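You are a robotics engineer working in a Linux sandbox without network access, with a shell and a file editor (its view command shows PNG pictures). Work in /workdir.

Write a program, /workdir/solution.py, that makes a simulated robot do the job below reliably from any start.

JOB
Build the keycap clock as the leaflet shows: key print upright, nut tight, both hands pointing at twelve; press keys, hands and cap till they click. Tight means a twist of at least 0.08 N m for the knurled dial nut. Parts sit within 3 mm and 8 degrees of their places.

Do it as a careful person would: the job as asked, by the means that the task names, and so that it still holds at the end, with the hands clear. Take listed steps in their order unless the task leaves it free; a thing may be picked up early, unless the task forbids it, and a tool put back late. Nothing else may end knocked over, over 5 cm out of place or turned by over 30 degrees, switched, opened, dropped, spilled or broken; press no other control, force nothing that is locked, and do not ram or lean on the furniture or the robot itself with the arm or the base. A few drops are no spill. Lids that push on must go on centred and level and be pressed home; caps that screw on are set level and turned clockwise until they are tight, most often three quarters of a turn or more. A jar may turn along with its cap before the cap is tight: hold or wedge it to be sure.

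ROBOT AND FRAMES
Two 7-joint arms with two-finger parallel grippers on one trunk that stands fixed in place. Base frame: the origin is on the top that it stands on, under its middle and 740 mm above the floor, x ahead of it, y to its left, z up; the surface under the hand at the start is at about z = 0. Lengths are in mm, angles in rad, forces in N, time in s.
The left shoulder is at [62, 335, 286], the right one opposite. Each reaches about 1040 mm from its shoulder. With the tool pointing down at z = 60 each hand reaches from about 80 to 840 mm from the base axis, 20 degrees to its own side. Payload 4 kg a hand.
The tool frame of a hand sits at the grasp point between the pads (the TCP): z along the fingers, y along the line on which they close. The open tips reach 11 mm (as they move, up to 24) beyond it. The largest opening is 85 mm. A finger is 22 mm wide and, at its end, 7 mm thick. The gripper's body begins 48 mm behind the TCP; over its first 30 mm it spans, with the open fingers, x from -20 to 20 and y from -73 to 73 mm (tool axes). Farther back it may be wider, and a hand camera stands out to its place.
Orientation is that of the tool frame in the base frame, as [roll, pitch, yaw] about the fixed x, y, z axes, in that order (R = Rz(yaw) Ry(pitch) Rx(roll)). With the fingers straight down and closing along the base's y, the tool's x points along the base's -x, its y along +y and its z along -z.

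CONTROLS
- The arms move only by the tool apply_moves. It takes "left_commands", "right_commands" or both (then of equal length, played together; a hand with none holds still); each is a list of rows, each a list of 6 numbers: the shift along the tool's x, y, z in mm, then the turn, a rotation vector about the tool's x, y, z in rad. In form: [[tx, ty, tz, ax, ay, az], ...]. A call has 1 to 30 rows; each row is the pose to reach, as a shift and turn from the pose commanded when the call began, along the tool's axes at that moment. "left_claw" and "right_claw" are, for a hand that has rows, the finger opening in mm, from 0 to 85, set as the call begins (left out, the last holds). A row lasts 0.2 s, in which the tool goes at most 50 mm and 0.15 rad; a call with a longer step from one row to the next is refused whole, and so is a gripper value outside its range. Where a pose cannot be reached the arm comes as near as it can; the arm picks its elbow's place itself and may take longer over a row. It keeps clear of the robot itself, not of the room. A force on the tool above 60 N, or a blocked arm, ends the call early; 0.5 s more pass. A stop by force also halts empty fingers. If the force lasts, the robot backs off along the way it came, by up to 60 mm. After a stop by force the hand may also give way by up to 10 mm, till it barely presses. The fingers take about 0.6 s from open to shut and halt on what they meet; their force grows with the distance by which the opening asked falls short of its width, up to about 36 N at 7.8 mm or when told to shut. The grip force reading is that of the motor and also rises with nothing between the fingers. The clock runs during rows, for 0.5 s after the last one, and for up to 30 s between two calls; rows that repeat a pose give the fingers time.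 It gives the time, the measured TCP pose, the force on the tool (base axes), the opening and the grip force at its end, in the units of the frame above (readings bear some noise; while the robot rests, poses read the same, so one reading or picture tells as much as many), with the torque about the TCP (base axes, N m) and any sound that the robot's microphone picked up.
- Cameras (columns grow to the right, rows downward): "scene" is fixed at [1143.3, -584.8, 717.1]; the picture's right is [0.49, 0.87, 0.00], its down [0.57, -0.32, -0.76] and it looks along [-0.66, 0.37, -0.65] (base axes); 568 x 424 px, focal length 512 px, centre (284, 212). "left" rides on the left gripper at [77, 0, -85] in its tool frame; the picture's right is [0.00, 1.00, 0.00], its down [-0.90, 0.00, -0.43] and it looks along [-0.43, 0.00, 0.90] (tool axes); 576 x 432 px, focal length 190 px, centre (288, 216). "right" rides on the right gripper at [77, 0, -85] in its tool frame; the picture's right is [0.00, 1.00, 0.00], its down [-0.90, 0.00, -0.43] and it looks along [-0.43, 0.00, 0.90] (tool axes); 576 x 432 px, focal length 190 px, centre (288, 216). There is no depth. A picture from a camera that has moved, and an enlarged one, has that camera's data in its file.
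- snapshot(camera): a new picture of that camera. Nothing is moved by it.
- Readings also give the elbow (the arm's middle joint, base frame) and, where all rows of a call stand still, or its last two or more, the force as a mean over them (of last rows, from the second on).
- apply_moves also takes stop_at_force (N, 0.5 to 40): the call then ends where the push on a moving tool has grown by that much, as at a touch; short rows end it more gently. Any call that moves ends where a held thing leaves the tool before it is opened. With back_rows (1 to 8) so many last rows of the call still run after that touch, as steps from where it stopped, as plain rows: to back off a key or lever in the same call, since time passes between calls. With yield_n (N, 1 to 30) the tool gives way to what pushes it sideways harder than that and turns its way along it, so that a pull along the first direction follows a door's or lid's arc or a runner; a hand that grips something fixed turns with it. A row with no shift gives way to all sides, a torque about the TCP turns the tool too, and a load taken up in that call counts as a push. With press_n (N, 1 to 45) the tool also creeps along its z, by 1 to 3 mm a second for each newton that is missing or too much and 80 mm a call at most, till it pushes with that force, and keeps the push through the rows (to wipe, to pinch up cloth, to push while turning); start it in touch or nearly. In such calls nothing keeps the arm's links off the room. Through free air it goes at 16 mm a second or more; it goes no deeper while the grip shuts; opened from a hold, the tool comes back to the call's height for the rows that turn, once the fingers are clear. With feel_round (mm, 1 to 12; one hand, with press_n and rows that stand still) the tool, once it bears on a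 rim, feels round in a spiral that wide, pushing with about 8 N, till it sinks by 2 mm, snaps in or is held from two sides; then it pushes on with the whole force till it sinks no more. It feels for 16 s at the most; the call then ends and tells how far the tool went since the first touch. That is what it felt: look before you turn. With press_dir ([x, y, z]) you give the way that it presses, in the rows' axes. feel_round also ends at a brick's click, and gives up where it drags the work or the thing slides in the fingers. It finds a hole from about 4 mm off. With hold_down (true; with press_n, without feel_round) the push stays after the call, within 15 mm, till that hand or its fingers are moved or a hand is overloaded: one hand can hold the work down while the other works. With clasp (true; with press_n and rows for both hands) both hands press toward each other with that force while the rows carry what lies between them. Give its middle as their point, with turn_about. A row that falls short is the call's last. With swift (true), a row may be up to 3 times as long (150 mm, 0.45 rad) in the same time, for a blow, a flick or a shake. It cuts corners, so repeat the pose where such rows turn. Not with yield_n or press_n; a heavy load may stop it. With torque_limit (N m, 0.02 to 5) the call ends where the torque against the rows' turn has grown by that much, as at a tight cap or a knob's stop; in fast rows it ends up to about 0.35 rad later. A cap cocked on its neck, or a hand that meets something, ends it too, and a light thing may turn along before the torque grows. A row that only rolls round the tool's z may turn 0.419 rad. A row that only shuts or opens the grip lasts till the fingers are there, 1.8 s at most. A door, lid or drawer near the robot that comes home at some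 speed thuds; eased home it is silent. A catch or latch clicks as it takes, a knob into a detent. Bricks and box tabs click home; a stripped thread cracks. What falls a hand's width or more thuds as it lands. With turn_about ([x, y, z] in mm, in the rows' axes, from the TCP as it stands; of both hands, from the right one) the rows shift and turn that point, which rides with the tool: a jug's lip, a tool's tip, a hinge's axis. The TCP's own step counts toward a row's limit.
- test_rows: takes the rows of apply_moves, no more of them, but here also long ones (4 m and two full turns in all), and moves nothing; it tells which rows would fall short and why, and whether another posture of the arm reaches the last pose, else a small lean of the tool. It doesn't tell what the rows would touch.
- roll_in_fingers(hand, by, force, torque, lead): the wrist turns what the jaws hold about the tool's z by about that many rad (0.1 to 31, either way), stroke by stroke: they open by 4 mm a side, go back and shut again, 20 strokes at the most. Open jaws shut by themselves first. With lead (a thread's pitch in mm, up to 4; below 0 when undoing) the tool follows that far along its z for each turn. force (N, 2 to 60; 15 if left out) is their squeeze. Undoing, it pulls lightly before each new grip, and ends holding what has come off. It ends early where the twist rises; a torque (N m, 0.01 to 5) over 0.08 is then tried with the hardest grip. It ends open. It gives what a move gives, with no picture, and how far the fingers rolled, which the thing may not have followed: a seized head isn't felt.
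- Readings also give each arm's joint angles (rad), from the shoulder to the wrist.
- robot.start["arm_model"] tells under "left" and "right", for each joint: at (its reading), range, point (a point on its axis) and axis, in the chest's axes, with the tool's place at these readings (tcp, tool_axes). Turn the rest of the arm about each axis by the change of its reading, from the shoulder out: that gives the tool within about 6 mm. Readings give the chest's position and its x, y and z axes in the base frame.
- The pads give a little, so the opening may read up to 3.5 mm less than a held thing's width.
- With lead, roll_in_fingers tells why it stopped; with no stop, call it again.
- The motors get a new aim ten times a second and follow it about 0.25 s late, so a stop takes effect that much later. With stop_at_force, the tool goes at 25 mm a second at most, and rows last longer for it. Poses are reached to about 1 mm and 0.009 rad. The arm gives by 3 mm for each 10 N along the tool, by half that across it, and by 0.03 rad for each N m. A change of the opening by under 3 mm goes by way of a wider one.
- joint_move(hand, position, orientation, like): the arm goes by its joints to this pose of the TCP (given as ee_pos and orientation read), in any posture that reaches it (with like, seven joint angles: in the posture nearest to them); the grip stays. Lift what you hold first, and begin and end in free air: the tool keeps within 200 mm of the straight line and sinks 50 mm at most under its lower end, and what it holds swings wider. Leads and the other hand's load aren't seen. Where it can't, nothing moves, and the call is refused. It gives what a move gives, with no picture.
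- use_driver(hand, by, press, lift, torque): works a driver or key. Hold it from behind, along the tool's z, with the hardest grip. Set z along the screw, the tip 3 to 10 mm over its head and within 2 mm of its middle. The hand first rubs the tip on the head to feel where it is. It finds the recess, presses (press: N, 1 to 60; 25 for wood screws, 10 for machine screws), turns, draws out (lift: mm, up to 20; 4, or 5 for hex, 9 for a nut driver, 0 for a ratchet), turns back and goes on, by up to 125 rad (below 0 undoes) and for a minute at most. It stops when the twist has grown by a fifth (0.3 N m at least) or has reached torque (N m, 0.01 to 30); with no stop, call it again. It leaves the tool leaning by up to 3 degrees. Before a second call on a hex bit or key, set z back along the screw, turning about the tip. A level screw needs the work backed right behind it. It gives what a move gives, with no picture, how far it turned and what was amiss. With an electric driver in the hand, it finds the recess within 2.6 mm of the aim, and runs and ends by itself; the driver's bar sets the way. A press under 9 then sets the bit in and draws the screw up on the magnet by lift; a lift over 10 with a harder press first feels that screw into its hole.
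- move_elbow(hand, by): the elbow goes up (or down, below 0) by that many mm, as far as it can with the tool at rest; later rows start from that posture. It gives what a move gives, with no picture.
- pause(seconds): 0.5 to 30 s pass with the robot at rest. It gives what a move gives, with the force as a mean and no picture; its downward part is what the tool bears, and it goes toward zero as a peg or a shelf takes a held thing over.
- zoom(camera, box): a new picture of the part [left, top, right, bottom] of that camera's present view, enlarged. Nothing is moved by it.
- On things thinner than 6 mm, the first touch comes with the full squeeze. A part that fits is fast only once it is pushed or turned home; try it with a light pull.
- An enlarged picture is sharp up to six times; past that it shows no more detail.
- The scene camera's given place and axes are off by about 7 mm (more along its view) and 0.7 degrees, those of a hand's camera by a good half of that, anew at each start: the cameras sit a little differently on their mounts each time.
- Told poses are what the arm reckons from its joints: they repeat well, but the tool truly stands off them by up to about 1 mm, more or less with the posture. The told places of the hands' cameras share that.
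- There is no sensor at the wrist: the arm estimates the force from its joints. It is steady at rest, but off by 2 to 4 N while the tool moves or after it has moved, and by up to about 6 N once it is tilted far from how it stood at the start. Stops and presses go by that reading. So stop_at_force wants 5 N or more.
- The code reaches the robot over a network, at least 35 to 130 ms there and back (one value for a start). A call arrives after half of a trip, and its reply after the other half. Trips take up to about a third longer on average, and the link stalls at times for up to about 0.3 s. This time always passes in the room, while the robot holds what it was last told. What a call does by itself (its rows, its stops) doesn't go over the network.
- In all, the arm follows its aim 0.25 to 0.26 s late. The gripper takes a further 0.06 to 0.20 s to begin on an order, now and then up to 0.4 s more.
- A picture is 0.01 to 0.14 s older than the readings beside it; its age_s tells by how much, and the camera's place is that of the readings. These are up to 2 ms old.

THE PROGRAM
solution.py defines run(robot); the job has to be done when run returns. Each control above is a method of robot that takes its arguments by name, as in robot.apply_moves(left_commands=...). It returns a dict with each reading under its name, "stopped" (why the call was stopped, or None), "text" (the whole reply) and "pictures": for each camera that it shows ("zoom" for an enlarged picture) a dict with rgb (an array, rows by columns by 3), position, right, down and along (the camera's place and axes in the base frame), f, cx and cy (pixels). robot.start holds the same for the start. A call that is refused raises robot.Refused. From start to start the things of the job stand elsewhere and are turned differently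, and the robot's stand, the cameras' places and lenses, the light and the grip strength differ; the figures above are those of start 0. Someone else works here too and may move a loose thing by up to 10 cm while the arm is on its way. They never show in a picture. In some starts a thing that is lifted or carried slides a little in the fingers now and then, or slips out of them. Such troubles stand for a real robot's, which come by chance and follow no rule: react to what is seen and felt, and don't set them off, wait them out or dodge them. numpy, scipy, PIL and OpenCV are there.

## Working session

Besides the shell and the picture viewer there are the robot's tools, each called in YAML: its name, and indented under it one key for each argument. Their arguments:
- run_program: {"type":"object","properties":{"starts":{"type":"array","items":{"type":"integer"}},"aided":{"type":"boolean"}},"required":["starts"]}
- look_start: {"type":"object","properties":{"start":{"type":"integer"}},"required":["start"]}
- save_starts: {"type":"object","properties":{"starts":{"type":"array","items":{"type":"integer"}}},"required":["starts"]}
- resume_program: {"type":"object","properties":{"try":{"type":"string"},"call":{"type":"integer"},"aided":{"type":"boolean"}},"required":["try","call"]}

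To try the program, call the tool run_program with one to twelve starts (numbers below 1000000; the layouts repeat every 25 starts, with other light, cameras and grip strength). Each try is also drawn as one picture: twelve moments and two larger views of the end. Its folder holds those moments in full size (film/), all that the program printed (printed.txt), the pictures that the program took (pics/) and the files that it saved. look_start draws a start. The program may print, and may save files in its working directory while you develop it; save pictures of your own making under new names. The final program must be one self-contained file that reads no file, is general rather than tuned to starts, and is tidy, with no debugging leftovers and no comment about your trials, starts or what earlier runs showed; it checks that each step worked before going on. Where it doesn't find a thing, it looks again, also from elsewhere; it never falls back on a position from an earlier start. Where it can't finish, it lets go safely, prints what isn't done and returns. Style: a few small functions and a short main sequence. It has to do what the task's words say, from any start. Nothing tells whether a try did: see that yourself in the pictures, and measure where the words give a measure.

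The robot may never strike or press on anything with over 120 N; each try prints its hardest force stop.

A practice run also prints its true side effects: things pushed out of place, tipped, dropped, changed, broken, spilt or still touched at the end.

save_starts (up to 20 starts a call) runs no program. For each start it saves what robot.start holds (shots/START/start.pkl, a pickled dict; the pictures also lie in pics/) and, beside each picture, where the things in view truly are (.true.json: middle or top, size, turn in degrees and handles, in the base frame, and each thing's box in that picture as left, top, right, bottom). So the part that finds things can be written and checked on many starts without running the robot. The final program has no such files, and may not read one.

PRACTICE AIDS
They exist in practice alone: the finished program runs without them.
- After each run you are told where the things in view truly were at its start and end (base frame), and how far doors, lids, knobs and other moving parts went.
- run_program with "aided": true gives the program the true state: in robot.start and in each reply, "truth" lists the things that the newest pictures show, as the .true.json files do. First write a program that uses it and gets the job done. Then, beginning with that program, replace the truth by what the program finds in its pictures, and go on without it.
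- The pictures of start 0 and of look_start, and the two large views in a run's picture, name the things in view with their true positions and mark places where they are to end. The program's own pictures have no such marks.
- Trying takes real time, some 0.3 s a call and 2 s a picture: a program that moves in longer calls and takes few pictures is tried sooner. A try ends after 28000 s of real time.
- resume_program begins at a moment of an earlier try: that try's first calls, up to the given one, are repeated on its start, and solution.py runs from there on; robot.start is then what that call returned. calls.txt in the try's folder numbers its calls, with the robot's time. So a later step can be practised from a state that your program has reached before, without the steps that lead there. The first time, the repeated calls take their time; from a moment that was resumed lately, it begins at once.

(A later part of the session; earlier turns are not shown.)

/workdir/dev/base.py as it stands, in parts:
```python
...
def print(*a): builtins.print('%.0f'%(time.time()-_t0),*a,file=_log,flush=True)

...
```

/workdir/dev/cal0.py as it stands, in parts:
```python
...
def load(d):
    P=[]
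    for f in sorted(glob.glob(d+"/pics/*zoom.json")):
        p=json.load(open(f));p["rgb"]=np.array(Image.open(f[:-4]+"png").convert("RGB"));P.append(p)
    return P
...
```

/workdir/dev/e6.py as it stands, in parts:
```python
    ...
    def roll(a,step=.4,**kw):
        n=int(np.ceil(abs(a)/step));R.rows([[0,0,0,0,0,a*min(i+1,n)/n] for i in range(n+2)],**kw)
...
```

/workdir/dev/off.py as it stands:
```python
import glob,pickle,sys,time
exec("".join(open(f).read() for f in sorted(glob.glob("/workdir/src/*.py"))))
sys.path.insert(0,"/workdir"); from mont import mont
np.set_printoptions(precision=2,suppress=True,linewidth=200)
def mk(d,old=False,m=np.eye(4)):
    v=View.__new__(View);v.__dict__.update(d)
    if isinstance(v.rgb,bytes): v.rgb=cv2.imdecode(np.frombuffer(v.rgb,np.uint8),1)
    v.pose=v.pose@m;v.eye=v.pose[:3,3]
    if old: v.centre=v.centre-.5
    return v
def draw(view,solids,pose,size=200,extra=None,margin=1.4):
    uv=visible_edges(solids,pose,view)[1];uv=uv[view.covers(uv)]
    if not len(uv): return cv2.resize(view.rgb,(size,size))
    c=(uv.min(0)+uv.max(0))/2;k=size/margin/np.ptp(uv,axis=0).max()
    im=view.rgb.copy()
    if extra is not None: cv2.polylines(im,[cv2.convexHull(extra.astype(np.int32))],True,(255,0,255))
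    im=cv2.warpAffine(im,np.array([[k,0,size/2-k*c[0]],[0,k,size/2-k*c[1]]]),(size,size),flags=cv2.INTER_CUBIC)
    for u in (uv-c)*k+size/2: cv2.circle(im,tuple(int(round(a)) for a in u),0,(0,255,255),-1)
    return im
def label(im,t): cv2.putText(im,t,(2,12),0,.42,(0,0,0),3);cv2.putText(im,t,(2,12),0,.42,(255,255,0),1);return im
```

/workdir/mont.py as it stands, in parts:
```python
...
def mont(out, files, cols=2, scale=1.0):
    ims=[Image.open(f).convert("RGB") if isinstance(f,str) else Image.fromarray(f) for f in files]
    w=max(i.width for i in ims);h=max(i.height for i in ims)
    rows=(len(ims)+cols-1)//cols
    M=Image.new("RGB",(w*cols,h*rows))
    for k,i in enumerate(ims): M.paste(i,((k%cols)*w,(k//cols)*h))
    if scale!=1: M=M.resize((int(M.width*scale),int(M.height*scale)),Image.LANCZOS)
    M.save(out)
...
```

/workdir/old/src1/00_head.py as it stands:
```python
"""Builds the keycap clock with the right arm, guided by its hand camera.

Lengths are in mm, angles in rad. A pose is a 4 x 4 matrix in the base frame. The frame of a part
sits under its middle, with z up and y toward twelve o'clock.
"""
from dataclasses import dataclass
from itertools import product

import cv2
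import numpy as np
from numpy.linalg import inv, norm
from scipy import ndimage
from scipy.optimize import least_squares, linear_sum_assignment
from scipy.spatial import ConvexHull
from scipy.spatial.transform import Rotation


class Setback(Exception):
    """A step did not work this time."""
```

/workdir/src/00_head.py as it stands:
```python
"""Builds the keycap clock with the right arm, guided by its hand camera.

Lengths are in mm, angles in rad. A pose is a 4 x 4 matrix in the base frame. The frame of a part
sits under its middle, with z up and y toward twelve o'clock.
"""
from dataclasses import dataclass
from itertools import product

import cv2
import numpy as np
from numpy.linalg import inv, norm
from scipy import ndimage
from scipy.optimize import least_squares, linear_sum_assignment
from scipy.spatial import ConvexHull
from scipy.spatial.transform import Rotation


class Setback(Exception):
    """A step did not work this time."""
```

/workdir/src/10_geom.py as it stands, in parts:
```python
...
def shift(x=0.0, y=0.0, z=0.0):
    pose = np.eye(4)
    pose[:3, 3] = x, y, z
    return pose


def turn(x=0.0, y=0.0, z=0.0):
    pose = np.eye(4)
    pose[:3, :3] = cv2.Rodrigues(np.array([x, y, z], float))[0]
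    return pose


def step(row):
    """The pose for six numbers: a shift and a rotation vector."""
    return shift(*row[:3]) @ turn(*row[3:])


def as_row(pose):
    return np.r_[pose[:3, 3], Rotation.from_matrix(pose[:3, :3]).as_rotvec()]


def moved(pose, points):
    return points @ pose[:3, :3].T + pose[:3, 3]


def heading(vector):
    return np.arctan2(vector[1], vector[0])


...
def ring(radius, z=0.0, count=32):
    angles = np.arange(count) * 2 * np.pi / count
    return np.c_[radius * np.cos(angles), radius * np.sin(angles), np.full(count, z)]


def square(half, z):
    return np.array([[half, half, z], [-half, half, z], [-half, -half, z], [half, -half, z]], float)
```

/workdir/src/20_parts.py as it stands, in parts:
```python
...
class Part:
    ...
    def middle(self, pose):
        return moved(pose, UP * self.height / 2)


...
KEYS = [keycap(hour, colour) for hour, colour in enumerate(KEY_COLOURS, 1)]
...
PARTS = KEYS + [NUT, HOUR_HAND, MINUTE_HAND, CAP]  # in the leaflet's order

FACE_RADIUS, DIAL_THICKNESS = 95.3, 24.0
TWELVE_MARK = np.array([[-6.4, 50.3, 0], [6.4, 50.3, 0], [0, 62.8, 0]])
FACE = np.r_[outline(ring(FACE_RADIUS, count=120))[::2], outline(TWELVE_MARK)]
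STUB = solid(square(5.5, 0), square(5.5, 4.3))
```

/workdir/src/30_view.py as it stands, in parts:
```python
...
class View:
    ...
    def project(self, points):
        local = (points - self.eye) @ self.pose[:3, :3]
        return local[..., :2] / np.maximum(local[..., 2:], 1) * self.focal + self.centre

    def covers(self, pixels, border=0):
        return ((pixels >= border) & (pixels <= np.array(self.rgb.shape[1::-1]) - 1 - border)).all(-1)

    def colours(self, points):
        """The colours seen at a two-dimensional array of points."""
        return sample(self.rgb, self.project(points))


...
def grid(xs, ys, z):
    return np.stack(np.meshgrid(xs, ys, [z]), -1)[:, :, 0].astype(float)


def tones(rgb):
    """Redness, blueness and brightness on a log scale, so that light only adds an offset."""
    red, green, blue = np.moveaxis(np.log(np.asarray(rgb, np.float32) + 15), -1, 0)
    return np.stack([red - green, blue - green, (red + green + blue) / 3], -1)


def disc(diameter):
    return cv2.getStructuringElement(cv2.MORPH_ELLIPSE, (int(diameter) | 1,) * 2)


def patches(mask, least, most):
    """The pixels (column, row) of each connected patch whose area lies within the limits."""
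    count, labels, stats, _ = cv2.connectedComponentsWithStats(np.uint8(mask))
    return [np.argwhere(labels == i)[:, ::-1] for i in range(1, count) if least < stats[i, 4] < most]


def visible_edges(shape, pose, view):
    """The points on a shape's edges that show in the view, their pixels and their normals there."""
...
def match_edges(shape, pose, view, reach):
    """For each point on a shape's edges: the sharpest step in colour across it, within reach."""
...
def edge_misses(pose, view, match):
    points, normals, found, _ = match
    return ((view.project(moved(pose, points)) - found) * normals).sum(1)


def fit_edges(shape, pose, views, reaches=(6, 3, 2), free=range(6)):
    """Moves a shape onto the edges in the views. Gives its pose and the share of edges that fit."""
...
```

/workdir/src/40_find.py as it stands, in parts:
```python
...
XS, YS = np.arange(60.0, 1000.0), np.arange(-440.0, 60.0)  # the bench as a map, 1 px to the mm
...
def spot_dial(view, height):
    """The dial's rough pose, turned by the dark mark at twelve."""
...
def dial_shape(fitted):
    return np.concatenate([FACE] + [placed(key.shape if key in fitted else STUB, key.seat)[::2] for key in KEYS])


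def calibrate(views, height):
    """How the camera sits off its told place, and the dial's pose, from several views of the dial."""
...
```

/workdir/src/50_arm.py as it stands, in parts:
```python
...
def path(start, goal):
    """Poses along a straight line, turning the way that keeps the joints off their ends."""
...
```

View /workdir/runs/012_start1/film.png

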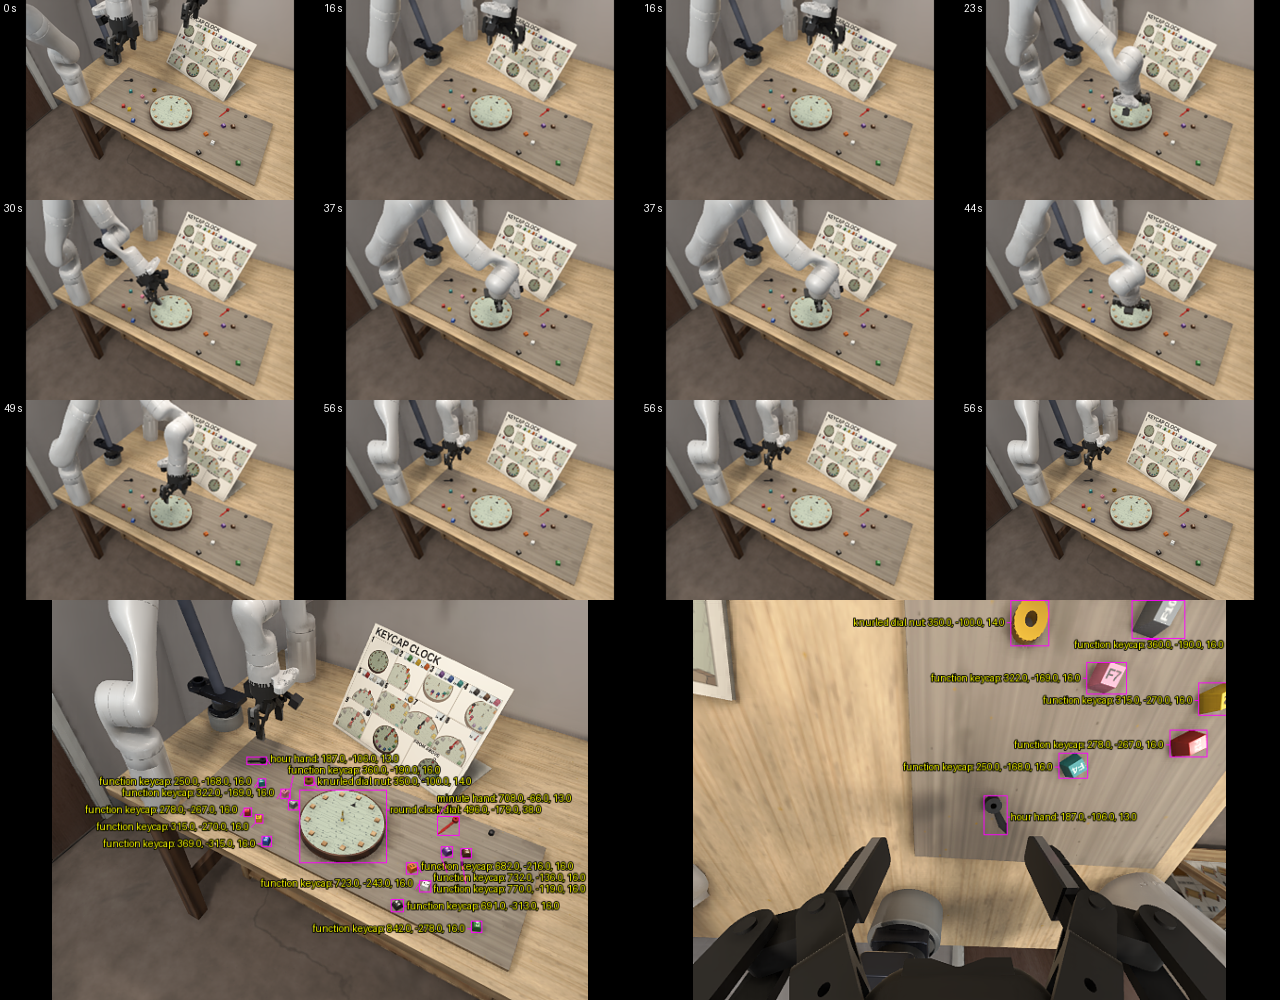

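```bash
cd /workdir && cat > src/42_pose.py <<'E'

def lying_ways(part):
    """Groups of Euler angles (ZXZ, degrees) for the ways a part may lie, upright first."""
    if part.kind == "hand":
        return [product(range(0, 360, 2), [tilt], [0]) for tilt in (0, 180)]
    if part.kind == "key":
        return [product(range(0, 90, 5), [0], [0]), product(range(0, 90, 5), [180], [0]),
                product(range(0, 360, 5), [100], [0]),
                product(range(0, 360, 20), (15, 28, 41), range(0, 90, 10))]
    return [[(0, 0, 0)], product(range(0, 360, 10), (20, 40, 90, 160), [0])]


def edge_windows(view, reach):
    """For 8 directions and every third pixel: how plainly edges run through the pixels around it."""
    image = cv2.GaussianBlur(np.sqrt(view.rgb.astype(np.float32)), (0, 0), 1.5)
    down, right = np.gradient(image, axis=(0, 1))
    steps = np.array([norm(x * right + y * down, axis=2) for x, y, _ in ring(1, count=16)[:8]])
    plain = np.maximum(steps - 2 * np.roll(steps, 4, 0), 0) / (steps.max(0) + 0.15)
    plain = ndimage.gaussian_filter(plain, (0, 1.5, 1.5))[:, ::3, ::3]
    return sliding_window_view(np.pad(plain, [(0, 0)] + 2 * [(reach, reach)]), (2 * reach + 1,) * 2, (1, 2))


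def search_pose(part, near, views, reach=24):
    """Tries all ways of lying around a point. Gives the pose that fits the views best, and its score."""
    offsets = np.mgrid[-10:10:0.7, -10:10:0.7, -10:10:1.0].reshape(3, -1).T
    cells = [np.clip(np.rint((v.project(near + offsets) - v.project(near)) / 3), -reach, reach) for v in views]
    cells = [(cell + reach).astype(int) @ [1, 2 * reach + 1] for cell in cells]
    windows = [edge_windows(view, reach) for view in views]

    def best_place(angles):
        rotation = Rotation.from_euler("ZXZ", angles, degrees=True).as_rotvec()
        pose, votes = step(np.r_[near, rotation]) @ shift(z=-part.height / 2), 0
        for view, window, cell in zip(views, windows, cells):
            _, pixels, normals = visible_edges(part.shape[::2], pose, view)
            seen = view.covers(pixels, 3)
            column, row = np.rint(pixels[seen].T / 3).astype(int)
            way = np.rint(heading(normals[seen].T) * 8 / np.pi).astype(int) % 8
            votes = votes + window[way, row, column].sum(0).ravel()[cell] / len(seen)
        return votes.max(), shift(*offsets[votes.argmax()]) @ pose

    starts = [max(map(best_place, group), key=itemgetter(0))[1] for group in lying_ways(part)]
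    fits = [fit_edges(part.shape, pose, views, (4, 3, 2)) for pose in starts]
    return fits

E
sed -i 's/^from itertools import product/from itertools import product\nfrom operator import itemgetter/; s/^from numpy.linalg/from numpy.lib.stride_tricks import sliding_window_view\nfrom numpy.linalg/' src/00_head.py
cat > dev/t2.py <<'E'
from off import *
ims=[];res={};M=pickle.load(open("tmp/mounts.pkl","rb"));np.random.seed(0)
sel=[int(c) for c in sys.argv[1]]
for s in (3,6,8,11):
    D=[d for d in pickle.load(open(f"runs/012_start{s}/out.pkl","rb")) if d[0]=="close"];E=[];t0=time.time()
    for j in range(15):
        t=D[3*j][1];i=t["i"];part=PARTS[i];c=np.array(t["centre"]);V=[mk(D[3*j+k][2],m=M[s][0]) for k in sel]
        if i>12: a=np.radians(t["yaw"]);c=c-(18.5,29.5)[i-13]*np.array([-np.sin(a),np.cos(a),0])
        fits=search_pose(part,c+np.random.uniform(-5,5,3),V)
        pose,sc=max(fits,key=lambda f:f[1]);res[s,i]=pose
        tl=lambda p:np.degrees(np.arccos(p[2,2]))
        tilt=tl(pose);dy=(np.degrees(heading(pose[:,0]))-t["yaw"]+45)%90-45
        other=max([f[1] for f in fits if abs(tl(f[0])-tilt)>6]+[0])
        E.append([sc,other,tilt-t["tilt"],dy if i!=12 else 0,*(part.middle(pose)-c)])
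        if sc<.7 or abs(tilt-t["tilt"])>3 or t["tilt"] or sc-other<.15:
            print(s,part.name,np.array(E[-1]),t["tilt"],["%.2f %d"%(f[1],tl(f[0])) for f in fits])
            for v in V: ims.append(label(draw(v,part.shape,pose,150),f"{s} {i+1}"))
    print(s,np.median(E,0),np.std(E,0),time.time()-t0)
mont("tmp/a.png",ims[:60],12)
pickle.dump(res,open("tmp/poses.pkl","wb"))
E
python3 dev/t2.py 01 > tmp/o1 & python3 dev/t2.py 012 > tmp/o2; wait; cat tmp/o1 tmp/o2
```

```text
3 key F5 [ 0.8   0.43  0.7  -0.96 -0.42  1.09 -0.29] 100 ['0.43 2', '0.28 165', '0.80 100', '0.40 25']
3 dial nut [ 0.76  0.64  1.03  0.   -1.02  0.46 -1.18] 0 ['0.76 1', '0.64 7']
3 key F11 [ 0.68  0.63  0.59  0.56 -1.    1.57 -0.52] 0 ['0.68 0', '0.63 178', '0.45 98', '0.52 10']
3 key F9 [   0.62    0.56 -166.92   -0.49   -1.65    1.      8.47] 180 ['0.54 2', '0.56 177', '0.48 97', '0.62 13']
3 key F3 [ 0.89  0.57 -1.86 -1.   -0.48  0.94 -1.73] 32 ['0.43 3', '0.37 179', '0.57 95', '0.89 30']
3 [ 0.84  0.56  0.7  -0.1  -0.61  0.78 -1.14] [ 0.09  0.11 41.84  0.63  0.46  0.45  2.56] 6.548658609390259
6 hour hand [ 0.67  0.51  1.02  0.18 -0.61  1.34 -1.2 ] 0 ['0.67 1', '0.51 176']
6 dial nut [ 0.67  0.61  1.35  0.   -0.4   1.12 -1.57] 0 ['0.67 1', '0.61 175']
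6 key F11 [ 0.88  0.37 -1.75 -6.21  0.1   2.29 -2.84] 27 ['0.34 9', '0.21 165', '0.37 97', '0.88 25']
6 [ 0.88  0.49  0.71 -0.14 -0.09  1.4  -2.43] [0.08 0.09 0.92 1.62 0.6  0.47 0.79] 6.436214447021484
8 hour hand [ 0.8   0.69  0.88  0.13  0.53 -0.21 -0.19] 0 ['0.80 0', '0.69 176']
8 key F7 [ 0.69  0.48  1.    0.24  0.12 -0.54 -2.72] 0 ['0.69 1', '0.41 175', '0.46 100', '0.48 21']
8 key F9 [ 0.78  0.34 -0.62  0.82  0.5   0.11 -1.85] 100 ['0.34 2', '0.22 176', '0.78 99', '0.28 27']
8 [ 0.83  0.53  0.88  0.13  0.27  0.07 -1.85] [0.07 0.1  0.62 0.41 0.39 0.38 0.93] 6.2448132038116455
11 key F12 [ 0.94  0.4   3.06 -0.07 -1.58  0.69 -3.31] 0 ['0.94 3', '0.40 177', '0.37 96', '0.93 3']
11 key F2 [ 0.73  0.44 -0.69 -0.15 -0.51  0.19 -2.21] 100 ['0.44 4', '0.32 174', '0.73 99', '0.41 18']
11 dial nut [ 0.76  0.69  1.58  0.   -0.42  0.24 -1.21] 0 ['0.76 1', '0.69 8']
11 key F11 [ 0.59  0.57  0.31  0.5  -0.6   0.38 -2.28] 0 ['0.59 0', '0.57 178', '0.40 96', '0.43 16']
11 [ 0.86  0.6   0.65 -0.02 -0.39  0.35 -1.99] [0.1  0.09 0.89 0.44 0.64 0.28 0.8 ] 6.467009782791138
3 key F4 [ 0.64  0.34  2.19  0.39 -1.25  0.57 -1.37] 0 ['0.64 2', '0.30 179', '0.34 100', '0.55 6']
3 key F12 [ 0.7   0.55  1.17 -0.72 -0.83  0.9  -1.41] 0 ['0.70 1', '0.26 175', '0.34 98', '0.55 7']
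3 key F5 [ 0.65  0.42 -0.02  0.1  -0.16  0.98 -0.73] 100 ['0.42 2', '0.25 173', '0.65 99', '0.37 27']
3 dial nut [ 0.81  0.68  1.09  0.   -0.95  0.49 -1.2 ] 0 ['0.81 1', '0.68 173']
3 key F10 [ 0.62  0.39  0.47  1.16 -0.48  0.59 -1.75] 0 ['0.62 0', '0.33 177', '0.35 104', '0.39 16']
3 key F9 [ 0.64  0.53 -2.4  -0.84 -0.26  1.47 -1.65] 180 ['0.43 1', '0.64 177', '0.45 103', '0.53 15']
3 key F3 [ 0.8   0.44 -1.3  -0.99 -0.83  0.93 -0.49] 32 ['0.36 5', '0.38 177', '0.44 103', '0.80 30']
3 [ 0.77  0.53  0.57 -0.06 -0.5   0.9  -1.16] [0.1  0.1  1.2  0.68 0.35 0.43 0.38] 9.476998567581177
6 key F12 [ 0.57  0.36  0.6   0.03  0.63  1.45 -1.13] 0 ['0.57 0', '0.28 171', '0.36 99', '0.54 4']
6 key F4 [ 0.69  0.44  0.96  0.04 -1.24  1.44 -2.01] 0 ['0.69 0', '0.38 178', '0.39 97', '0.44 9']
6 hour hand [ 0.65  0.55  0.47 -0.01 -0.69  1.8  -1.17] 0 ['0.65 0', '0.55 169']
6 key F5 [ 0.66  0.37  1.06  1.25 -0.32  1.44 -2.06] 0 ['0.66 1', '0.37 175', '0.34 99', '0.34 13']
6 key F10 [ 0.68  0.38  0.43  0.6  -0.74  1.17 -2.26] 0 ['0.68 0', '0.31 176', '0.33 98', '0.38 16']
6 dial nut [ 0.64  0.48  0.92  0.   -0.3   1.16 -1.54] 0 ['0.64 0', '0.48 171']
6 key F9 [ 0.67  0.45  1.82  0.49  0.4   2.46 -1.98] 0 ['0.67 1', '0.37 173', '0.45 96', '0.38 32']
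6 key F11 [ 0.73  0.36 -1.46 -5.9   0.05  2.44 -1.75] 27 ['0.34 1', '0.36 177', '0.32 100', '0.73 25']
6 key F8 [ 0.69  0.5   1.25  0.51  0.57  1.15 -2.35] 0 ['0.69 1', '0.28 174', '0.50 98', '0.40 14']
6 key F3 [ 0.67  0.39  1.22 -0.42  0.24  2.18 -2.59] 0 ['0.67 1', '0.33 176', '0.39 100', '0.39 26']
6 [ 0.69  0.44  0.96  0.    0.05  1.79 -2.01] [0.07 0.08 0.71 1.57 0.55 0.46 0.47] 9.143089294433594
8 key F12 [ 0.69  0.43  1.26  0.44 -0.24 -0.79 -2.74] 0 ['0.69 1', '0.35 174', '0.38 100', '0.43 13']
8 key F4 [ 0.56  0.4   1.82 -0.2   0.16 -0.47 -2.69] 0 ['0.56 1', '0.30 178', '0.40 99', '0.36 14']
8 key F7 [ 0.66  0.45  0.53 -0.    0.09 -0.49 -2.16] 0 ['0.66 0', '0.32 176', '0.39 101', '0.45 7']
8 key F9 [ 0.77  0.28 -1.87  1.08  0.4   0.24 -1.95] 100 ['0.28 1', '0.23 177', '0.77 98', '0.27 26']
8 [ 0.75  0.47  0.74 -0.05  0.12 -0.01 -1.89] [0.09 0.16 0.88 0.46 0.19 0.34 0.5 ] 9.30583119392395
11 key F2 [ 0.76  0.41 -0.34 -0.16 -0.35  0.29 -1.79] 100 ['0.41 4', '0.33 178', '0.76 99', '0.36 27']
11 key F11 [ 0.67  0.62  0.49  0.53 -0.63  0.4  -1.95] 0 ['0.67 0', '0.51 177', '0.50 103', '0.62 7']
11 [ 0.86  0.56  0.89  0.11 -0.36  0.38 -1.95] [0.07 0.09 0.68 0.36 0.39 0.28 0.32] 9.015246629714966
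```

View /workdir/tmp/a.png

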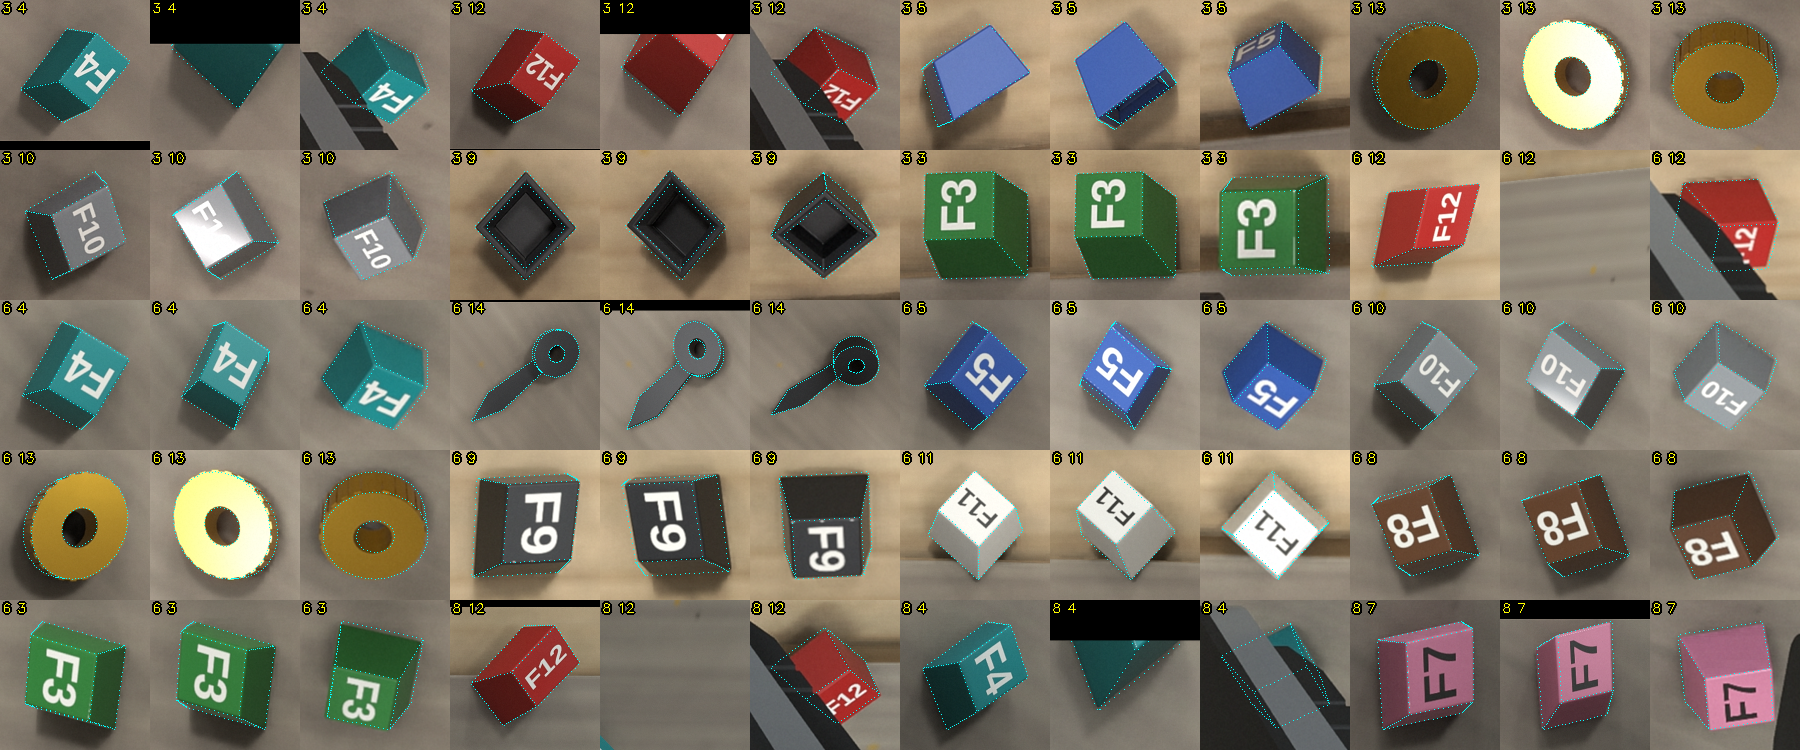

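```bash
cd /workdir && cat > tmp/v.py <<'E'
import sys,json; sys.path.insert(0,'dev')
from off import *
np.set_printoptions(precision=3)
M=pickle.load(open("tmp/mounts.pkl","rb"))
for s in (1,3,6,8,11):
    D=pickle.load(open(f"runs/012_start{s}/out.pkl","rb"))
    V=[mk(d[2],m=M[s][0]) for d in D if d[0]=="cal"][1:9]
    sh=dial_shape([]);P=[fit_edges(sh,M[s][1],[v])[0] for v in V];Ms=[match_edges(sh,p,v,2) for p,v in zip(P,V)]
    seats=np.array([k.seat for k in KEYS])
    def res(x):
        o=[]
        for i,(p,v,m) in enumerate(zip(P,V,Ms)):
            pts=m[0].copy();r=norm(pts[:,:2],axis=1);f=r>93;t=r<65;st=~f&~t
            pts[f]*=x[0]/FACE_RADIUS
            c=seats[norm(pts[st,None]-seats,axis=2).argmin(1)];pts[st]=c+(pts[st]-c)*[x[1]/5.5,x[1]/5.5,x[2]/4.3]
            pts[t]=(pts[t]-[0,50.3,0])*[x[3]/6.4,x[4]/12.5,1]+[x[6],x[5],0]
            o.append(m[3]*edge_misses(p@step(x[7+6*i:13+6*i]),v,(pts,)+m[1:]))
        return np.concatenate(o)
    r=least_squares(res,np.r_[95.3,5.5,4.3,6.4,12.5,50.3,0,np.zeros(48)],loss="cauchy",f_scale=.5,x_scale="jac");print(s,r.x[:7],np.median(abs(r.fun)))
E
python3 tmp/v.py
```

```text
1 [95.884  5.535  4.491  6.631 12.449 50.746  0.072] 0.1561180971044448
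3 [95.904  5.534  4.469  6.562 12.385 50.767  0.082] 0.1543917559615363
6 [95.903  5.528  4.381  6.475 12.14  50.799  0.033] 0.16892344506875936
8 [95.913  5.531  4.479  6.576 12.333 50.769  0.111] 0.15123943954854369
11 [96.082  5.457  4.48   6.267 11.931 51.04   0.048] 0.16548106486749525
```

```bash
cd /workdir && sed -i 's/= 95.3, 24.0/= 96.0, 24.0/; s/\[\[-6.4, 50.3, 0\], \[6.4, 50.3, 0\], \[0, 62.8, 0\]\]/[[-6.5, 50.8, 0], [6.5, 50.8, 0], [0, 63.1, 0]]/; s/square(5.5, 4.3)/square(5.5, 4.5)/' src/20_parts.py && cat > tmp/v.py <<'E'
import sys,json; sys.path.insert(0,'dev')
from off import *
np.set_printoptions(precision=4)
M={}
for s in (1,3,6,8,11):
    D=pickle.load(open(f"runs/012_start{s}/out.pkl","rb"))
    V=[mk(d[2]) for d in D if d[0]=="cal"]
    m,d=calibrate([V[i] for i in [1,2,4,5,7,8]],40);print(s,as_row(m),as_row(d)[[0,1,2,5]]);M[s]=m,d
pickle.dump(M,open("tmp/mounts.pkl","wb"))
E
python3 tmp/v.py; python3 dev/t2.py 012 | grep -v -E "key|nut|hand"; cat > tmp/v2.py <<'E'
import sys,json; sys.path.insert(0,'dev')
from off import *
M=pickle.load(open("tmp/mounts.pkl","rb"));P=pickle.load(open("tmp/poses.pkl","rb"));ims=[]
for s in (3,6,8,11):
    D=[d for d in pickle.load(open(f"runs/012_start{s}/out.pkl","rb")) if d[0]=="close"]
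    for k in range(3):
      for i in range(12):
        d=[d for d in D if d[1]["i"]==i][k];t=d[1];v=mk(d[2],m=M[s][0]);p=P[s,i]
        p=max((p@turn(z=q*np.pi/2) for q in range(4)),key=lambda p:np.cos(heading(p[:,0])-np.radians(t["yaw"])))
        g=np.linspace(-6.6,6.6,66);ims.append(v.colours(moved(p,grid(g,-g,13))))
mont("tmp/a.png",ims,24)
E
python3 tmp/v2.py
```

```text
1 [-0.5121 -1.0139  9.7349  0.0046  0.0167 -0.0023] [ 495.8907 -190.0926   33.3449   -0.0027]
3 [-2.395  -4.9254 -7.0914 -0.0003 -0.0024  0.0026] [ 529.916  -150.5324   33.3054    0.0397]
6 [-1.0957  1.7902  7.3084  0.0055 -0.0007  0.0036] [ 526.2107 -119.5288   33.1564   -3.0462]
8 [ 1.8916  4.9507  4.2969 -0.0005  0.0043  0.0016] [ 519.955  -150.3496   33.111     0.004 ]
11 [ 0.8289  1.4698 -8.7177 -0.0057  0.0041 -0.0041] [ 473.4831 -215.8275   33.2809   -0.0413]
3 [ 0.76  0.52  0.84 -0.03 -0.33  0.46  0.03] [0.11 0.11 1.3  0.7  0.34 0.39 0.37] 9.450742244720459
6 [ 0.69  0.47  0.91 -0.01  0.01  1.5  -0.9 ] [0.07 0.09 1.29 1.57 0.46 0.46 0.41] 10.433502435684204
8 [ 0.72  0.45  0.74 -0.13  0.27 -0.32 -0.7 ] [0.09 0.11 0.63 0.42 0.21 0.35 0.49] 10.665123701095581
11 [ 0.87  0.57  0.97  0.   -0.27  0.08 -0.83] [0.07 0.11 0.66 0.32 0.39 0.26 0.33] 11.167831659317017
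```

View /workdir/tmp/a.png

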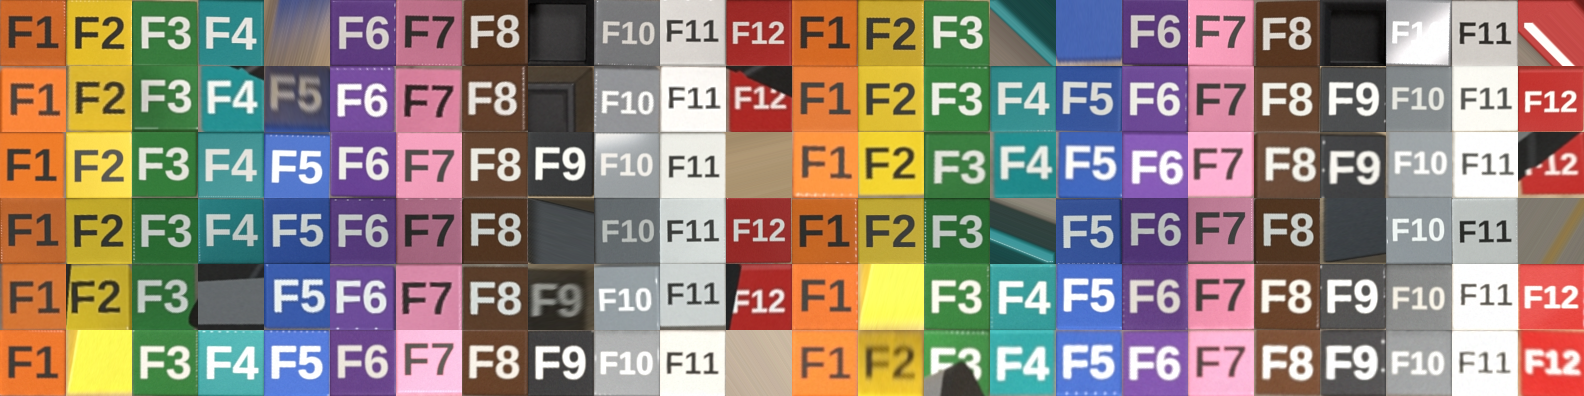

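```bash
cd /workdir && cat > src/44_print.py <<'E'

def glyph(character, width, height):
    canvas = np.zeros((160, 160), np.uint8)
    cv2.putText(canvas, character, (30, 120), cv2.FONT_HERSHEY_SIMPLEX, 4, 255, 17)
    if character == "1":
        cv2.line(canvas, (52, 120), (96, 120), 255, 15)
    left, top, wide, high = cv2.boundingRect(canvas)
    return cv2.resize(canvas[top:top + high, left:left + wide], (width, height), interpolation=cv2.INTER_AREA)


def legend(key):
    """What a key's print looks like, 5 px to the mm."""
    text = key.name.split()[-1]
    width, height, gap = (22, 32, 2) if len(text) == 2 else (16, 23, 1)
    ink = np.hstack([np.pad(glyph(character, width, height), [(6, 6), (gap, gap)]) for character in text])
    return cv2.GaussianBlur(ink.astype(np.float32), (0, 0), 1.2)


def read_print(pose, views):
    """The key whose print shows on top, its pose with the print upright, and how well it matches."""
    marks, readings = np.arange(-6.2, 6.21, 0.2), []
    for view, quarter in product(views, range(4)):
        turned = pose @ turn(z=quarter * np.pi / 2)
        light = view.colours(moved(turned, grid(marks, -marks, 13))).astype(np.float32).mean(2)
        ink = cv2.GaussianBlur(light - np.median(light), (0, 0), 1)
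        ink *= np.sign((ink[10:-10, 10:-10] ** 3).sum())
        readings += [(key, turned, cv2.matchTemplate(ink, legend(key), cv2.TM_CCOEFF_NORMED).max())
                     for key in KEYS]
    return sorted(readings, key=itemgetter(2))[::-1]

E
cat > tmp/v2.py <<'E'
import sys,json; sys.path.insert(0,'dev')
from off import *
M=pickle.load(open("tmp/mounts.pkl","rb"));P=pickle.load(open("tmp/poses.pkl","rb"));R={i:[] for i in range(12)}
for s in (3,6,8,11):
    D=[d for d in pickle.load(open(f"runs/012_start{s}/out.pkl","rb")) if d[0]=="close"]
    for i in range(12):
        ds=[d for d in D if d[1]["i"]==i];t=ds[0][1];V=[mk(d[2],m=M[s][0]) for d in ds]
        r=read_print(P[s,i],V);up=lambda p:np.cos(heading(p[:,0])-np.radians(t["yaw"]))>.8
        if t["tilt"]>50: print("tipped",r[0][2]);continue
        R[i].append("%.2f %.2f %.2f"%(max(x[2] for x in r if x[0] is KEYS[i] and up(x[1])),max(x[2] for x in r if x[0] is not KEYS[i]),max(x[2] for x in r if x[0] is KEYS[i] and not up(x[1]))))
for i in R: print(i+1," | ".join(R[i]))
E
python3 tmp/v2.py
```

```text
tipped 0.82366514
tipped 0.4213453
tipped 0.85869175
tipped 0.84313077
1 0.85 0.75 0.60 | 0.86 0.76 0.59 | 0.84 0.75 0.59 | 0.85 0.76 0.61
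2 0.86 0.74 0.44 | 0.86 0.75 0.45 | 0.86 0.75 0.44
3 0.82 0.80 0.63 | 0.81 0.79 0.61 | 0.81 0.79 0.62 | 0.81 0.79 0.62
4 0.78 0.71 0.57 | 0.77 0.70 0.56 | 0.75 0.68 0.53 | 0.76 0.70 0.57
5 0.86 0.81 0.52 | 0.86 0.79 0.52 | 0.85 0.79 0.53
6 0.87 0.85 0.50 | 0.87 0.84 0.49 | 0.87 0.84 0.50 | 0.86 0.84 0.50
7 0.88 0.73 0.46 | 0.89 0.73 0.45 | 0.88 0.71 0.46 | 0.89 0.74 0.39
8 0.88 0.85 0.57 | 0.88 0.82 0.55 | 0.87 0.82 0.55 | 0.88 0.83 0.56
9 0.87 0.79 0.54 | 0.86 0.79 0.53
10 0.94 0.82 0.55 | 0.94 0.82 0.57 | 0.92 0.81 0.56 | 0.93 0.83 0.58
11 0.94 0.84 0.57 | 0.93 0.83 0.58 | 0.92 0.83 0.57 | 0.94 0.84 0.56
12 0.91 0.82 0.57 | 0.90 0.81 0.57 | 0.91 0.81 0.57 | 0.92 0.83 0.60
```

```bash
cd /workdir && cat > src/46_map.py <<'E'

def mosaic(views, height):
    """The tones of a level plane as a map, from overlapping pictures with different exposures."""
    plane = grid(XS, YS, height)
    result = np.full(plane.shape, np.nan, np.float32)
    for view in views:
        tone, seen = tones(view.colours(plane)), view.covers(view.project(plane), 2)
        overlap = seen & np.isfinite(result[..., 0])
        offset = np.median((result - tone)[overlap], axis=0) if overlap.any() else 0
        result[seen & ~overlap] = tone[seen & ~overlap] + offset
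    return result

E
cat > tmp/v2.py <<'E'
import sys,json; sys.path.insert(0,'dev')
from off import *
M=pickle.load(open("tmp/mounts.pkl","rb"));ims=[]
for s in (1,3,6,8,11):
    D=pickle.load(open(f"runs/012_start{s}/out.pkl","rb"))[:3]
    V=[mk(d[2],m=M[s][0]) for d in D[::-1]]
    m=mosaic(V,9.2);b=np.nanmedian(m[150:400,150:800].reshape(-1,3),0);print(s,b,np.nanmedian(m[200:400,880:].reshape(-1,3),0)-b)
    d=np.nan_to_num(m-b)
    ims+=[np.uint8(np.clip(128+k*d[...,i],0,255)) for i,k in ((0,800),(1,500),(2,150))]
mont("tmp/a.png",ims,3,.6)
E
python3 tmp/v2.py
```

```text
1 [ 0.11 -0.13  5.02] [ 0.04 -0.11  0.14]
3 [ 0.09 -0.1   5.01] [ 0.05 -0.12  0.12]
6 [ 0.06 -0.09  5.12] [ 0.06 -0.11  0.11]
8 [ 0.04 -0.09  4.98] [ 0.05 -0.12  0.12]
11 [ 0.09 -0.11  5.18] [ 0.05 -0.12  0.08]
```

View /workdir/tmp/a.png

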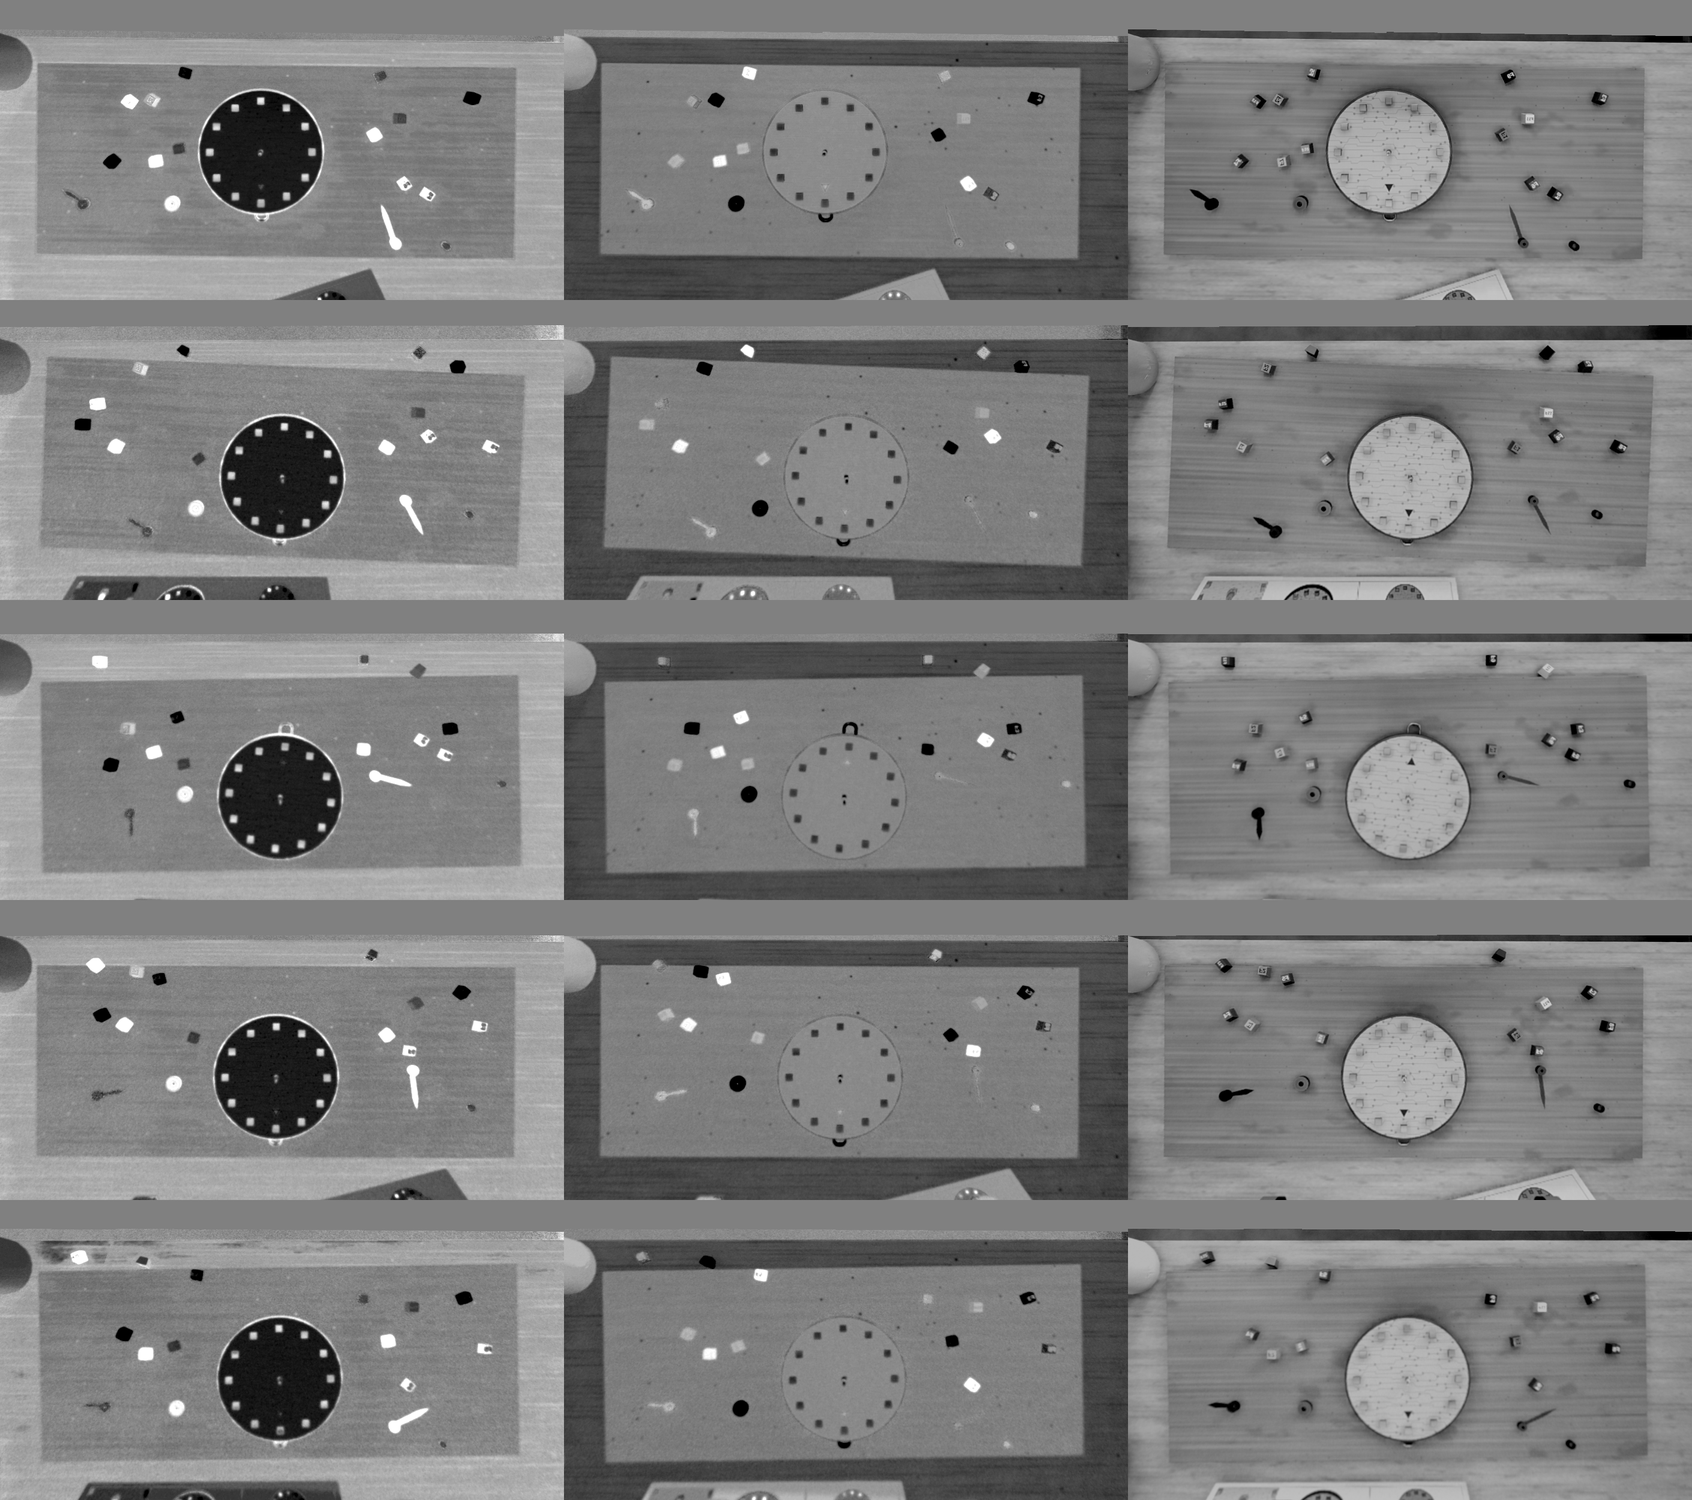

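```bash
cd /workdir && cat >> src/46_map.py <<'E'

def cells(points):
    return points[..., :2] - [XS[0], YS[0]]


def region(points):
    """The cells of the map within the convex hull of some points."""
    corners = cv2.convexHull(np.int32(16 * cells(points)))
    return cv2.fillConvexPoly(np.zeros((len(YS), len(XS)), np.uint8), corners, 1, shift=4) > 0


def opened(mask, diameter):
    return cv2.morphologyEx(np.uint8(mask), cv2.MORPH_OPEN, disc(diameter))


def find_board(tone, dial):
    """The board's cells: the rectangle in the colour that surrounds the dial."""
    around = region(moved(dial, ring(145))) & ~region(moved(dial, ring(125)))
    alike = norm((tone - np.nanmedian(tone[around], axis=0))[..., :2], axis=2) < 0.06
    labels, _ = ndimage.label(opened(alike, 15))
    largest = np.bincount(labels[around & (labels > 0)], minlength=1).argmax()
    box = cv2.minAreaRect(np.float32(grid(XS, YS, 0)[labels == largest, :2]))
    return region(cv2.boxPoints(box))


class Bench:
    """What one look from above tells: the surfaces, the loose things on them, and how high all is."""

    def __init__(self, views, dial, fitted):
        self.eye, self.level = views[0].eye, dial[2, 3] - DIAL_THICKNESS
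        tone = mosaic(views, self.level)
        self.board = find_board(tone, dial)
        self.floor = np.where(region(moved(dial, ring(100))), dial[2, 3], self.board * self.level)
        self.tone = tone - np.nanmedian(tone[self.board], axis=0)
        self.loose = self.find_loose(dial, fitted)

    def cast(self, points, height):
        """Where the lines of sight through some points meet a level plane."""
        return self.eye + (points - self.eye) * (height - self.eye[2]) / (points[..., 2:] - self.eye[2])

    def find_loose(self, dial, fitted):
        """The cells in which something small stands out from the table, the board or the dial."""
        def covered(points):
            return region(self.cast(moved(dial, points), self.level))

        face = covered(ring(FACE_RADIUS - 2))
        known = covered(np.r_[ring(101), ring(101, -DIAL_THICKNESS)]) & ~face
        for points in fixtures(fitted) + [TWELVE_MARK, HANGER]:
            known |= covered(points)
        known = cv2.dilate(np.uint8(known), disc(5)) > 0
        loose = np.zeros_like(known)
        for surface in (~self.board & ~face, self.board & ~face, face):
            change = self.tone - np.nanmedian(self.tone[surface], axis=0)
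            loose |= surface & (norm(cv2.blur(change, (3, 3)) / [0.2, 0.065, 0.75], axis=2) > 1)
        small = np.zeros_like(known)
        for patch in patches(opened(loose & ~known, 5), 80, 3000):
            small[patch[:, 1], patch[:, 0]] = True
        return ndimage.binary_fill_holes(small)

    def things(self):
        """The middle of each loose thing, with its looks: its tones, half width and reach."""
        depth = ndimage.gaussian_filter(ndimage.distance_transform_edt(self.loose), 1)
        labels, _ = ndimage.label(self.loose)
        for row, column in np.argwhere((depth == ndimage.maximum_filter(depth, 19)) & (depth > 3)):
            patch = np.argwhere(labels == labels[row, column])
            distances = norm(patch - [row, column], axis=1)
            core = self.tone[tuple(patch[distances < depth[row, column]].T)]
            looks = *np.median(core[:, :2], 0), np.percentile(core[:, 2], 35), depth[row, column], distances.max()
            yield self.cast(np.array([XS[column], YS[row], self.level]), self.floor[row, column] + 6), looks

E
cat >> src/20_parts.py <<'E'
SPINDLE = np.r_[ring(4), ring(2, 33.5)]
HANGER = square(13, -DIAL_THICKNESS) + [0, 108, 3]


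def fixtures(fitted):
    """Points around each thing that stands on the dial's face."""
    stubs = [STUB[:, 0] + key.seat for key in KEYS if key not in fitted]
    return stubs + [part.shape[:, 0] + part.seat for part in fitted] + [SPINDLE]

E
python3 - <<'E'
s=open('/workdir/src/20_parts.py').read()
s=s.replace("4.5))\n\nSPINDLE","4.5))\nSPINDLE")
open('/workdir/src/20_parts.py','w').write(s)
E
cat > dev/t3.py <<'E'
from off import *
M=pickle.load(open("tmp/mounts.pkl","rb"));ims=[];F={i:[] for i in range(16)}
for r,s in [(12,s) for s in (1,2,3,6,8,11)]+[(11,4)]:
    D=pickle.load(open(f"runs/0{r}_start{s}/out.pkl","rb"))
    T=D[0][1][1:] if r==12 else [d[1] for d in D[3::2]]
    V=[mk(d[2],r==11,m=M[s][0] if s in M else np.eye(4)) for d in D[:3][::-1]]
    if r==11: V=[V[1],V[0],V[2]]
    t0=time.time()
    dial,sc=fit_edges(dial_shape([]),spot_dial(V[0],40),V[:1],free=(0,1,2,5))
    b=Bench(V,dial,[]);th=list(b.things());print(s,as_row(dial),sc,len(th),time.time()-t0)
    im=np.uint8(np.dstack([b.board*100+b.loose*150]*3));C=[]
    for i,t in enumerate(T):
        c=np.array(t["centre"])
        if i>12: a=np.radians(t["yaw"]);c=c-(18.5,29.5)[i-13]*np.array([-np.sin(a),np.cos(a),0])
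        C.append(c)
    E=[]
    for p,l in th:
        d=norm((C-p)[:,:2],axis=1);i=d.argmin() if d.min()<16 else 15;F[i].append(l);cv2.circle(im,tuple(cells(p).astype(int)),2,(255,0,0),-1)
        if i<15: E.append(p-C[i])
    print(np.mean(E,0),np.abs(E).max(0));ims.append(im)
for i in range(15): print(i+1,len(F[i]),np.median(F[i],0),np.min(F[i],0),np.max(F[i],0))
print(np.array(F[15]))
mont("tmp/a.png",ims,3,.55)
E
python3 dev/t3.py
```

```text
1 [ 495.81 -190.81   33.78    0.      0.     -0.01] 0.9674306393244874 0 0.8713839054107666
numpy/_core/fromnumeric.py:3860: RuntimeWarning: Mean of empty slice.
  return _methods._mean(a, axis=axis, dtype=dtype,
numpy/_core/_methods.py:144: RuntimeWarning: invalid value encountered in scalar divide
  ret = ret.dtype.type(ret / rcount)
Traceback (most recent call last):
  File "/workdir/dev/t3.py", line 20, in <module>
    print(np.mean(E,0),np.abs(E).max(0));ims.append(im)
                       ~~~~~~~~~~~~~^^^
ValueError: zero-size array to reduction operation maximum which has no identity
```

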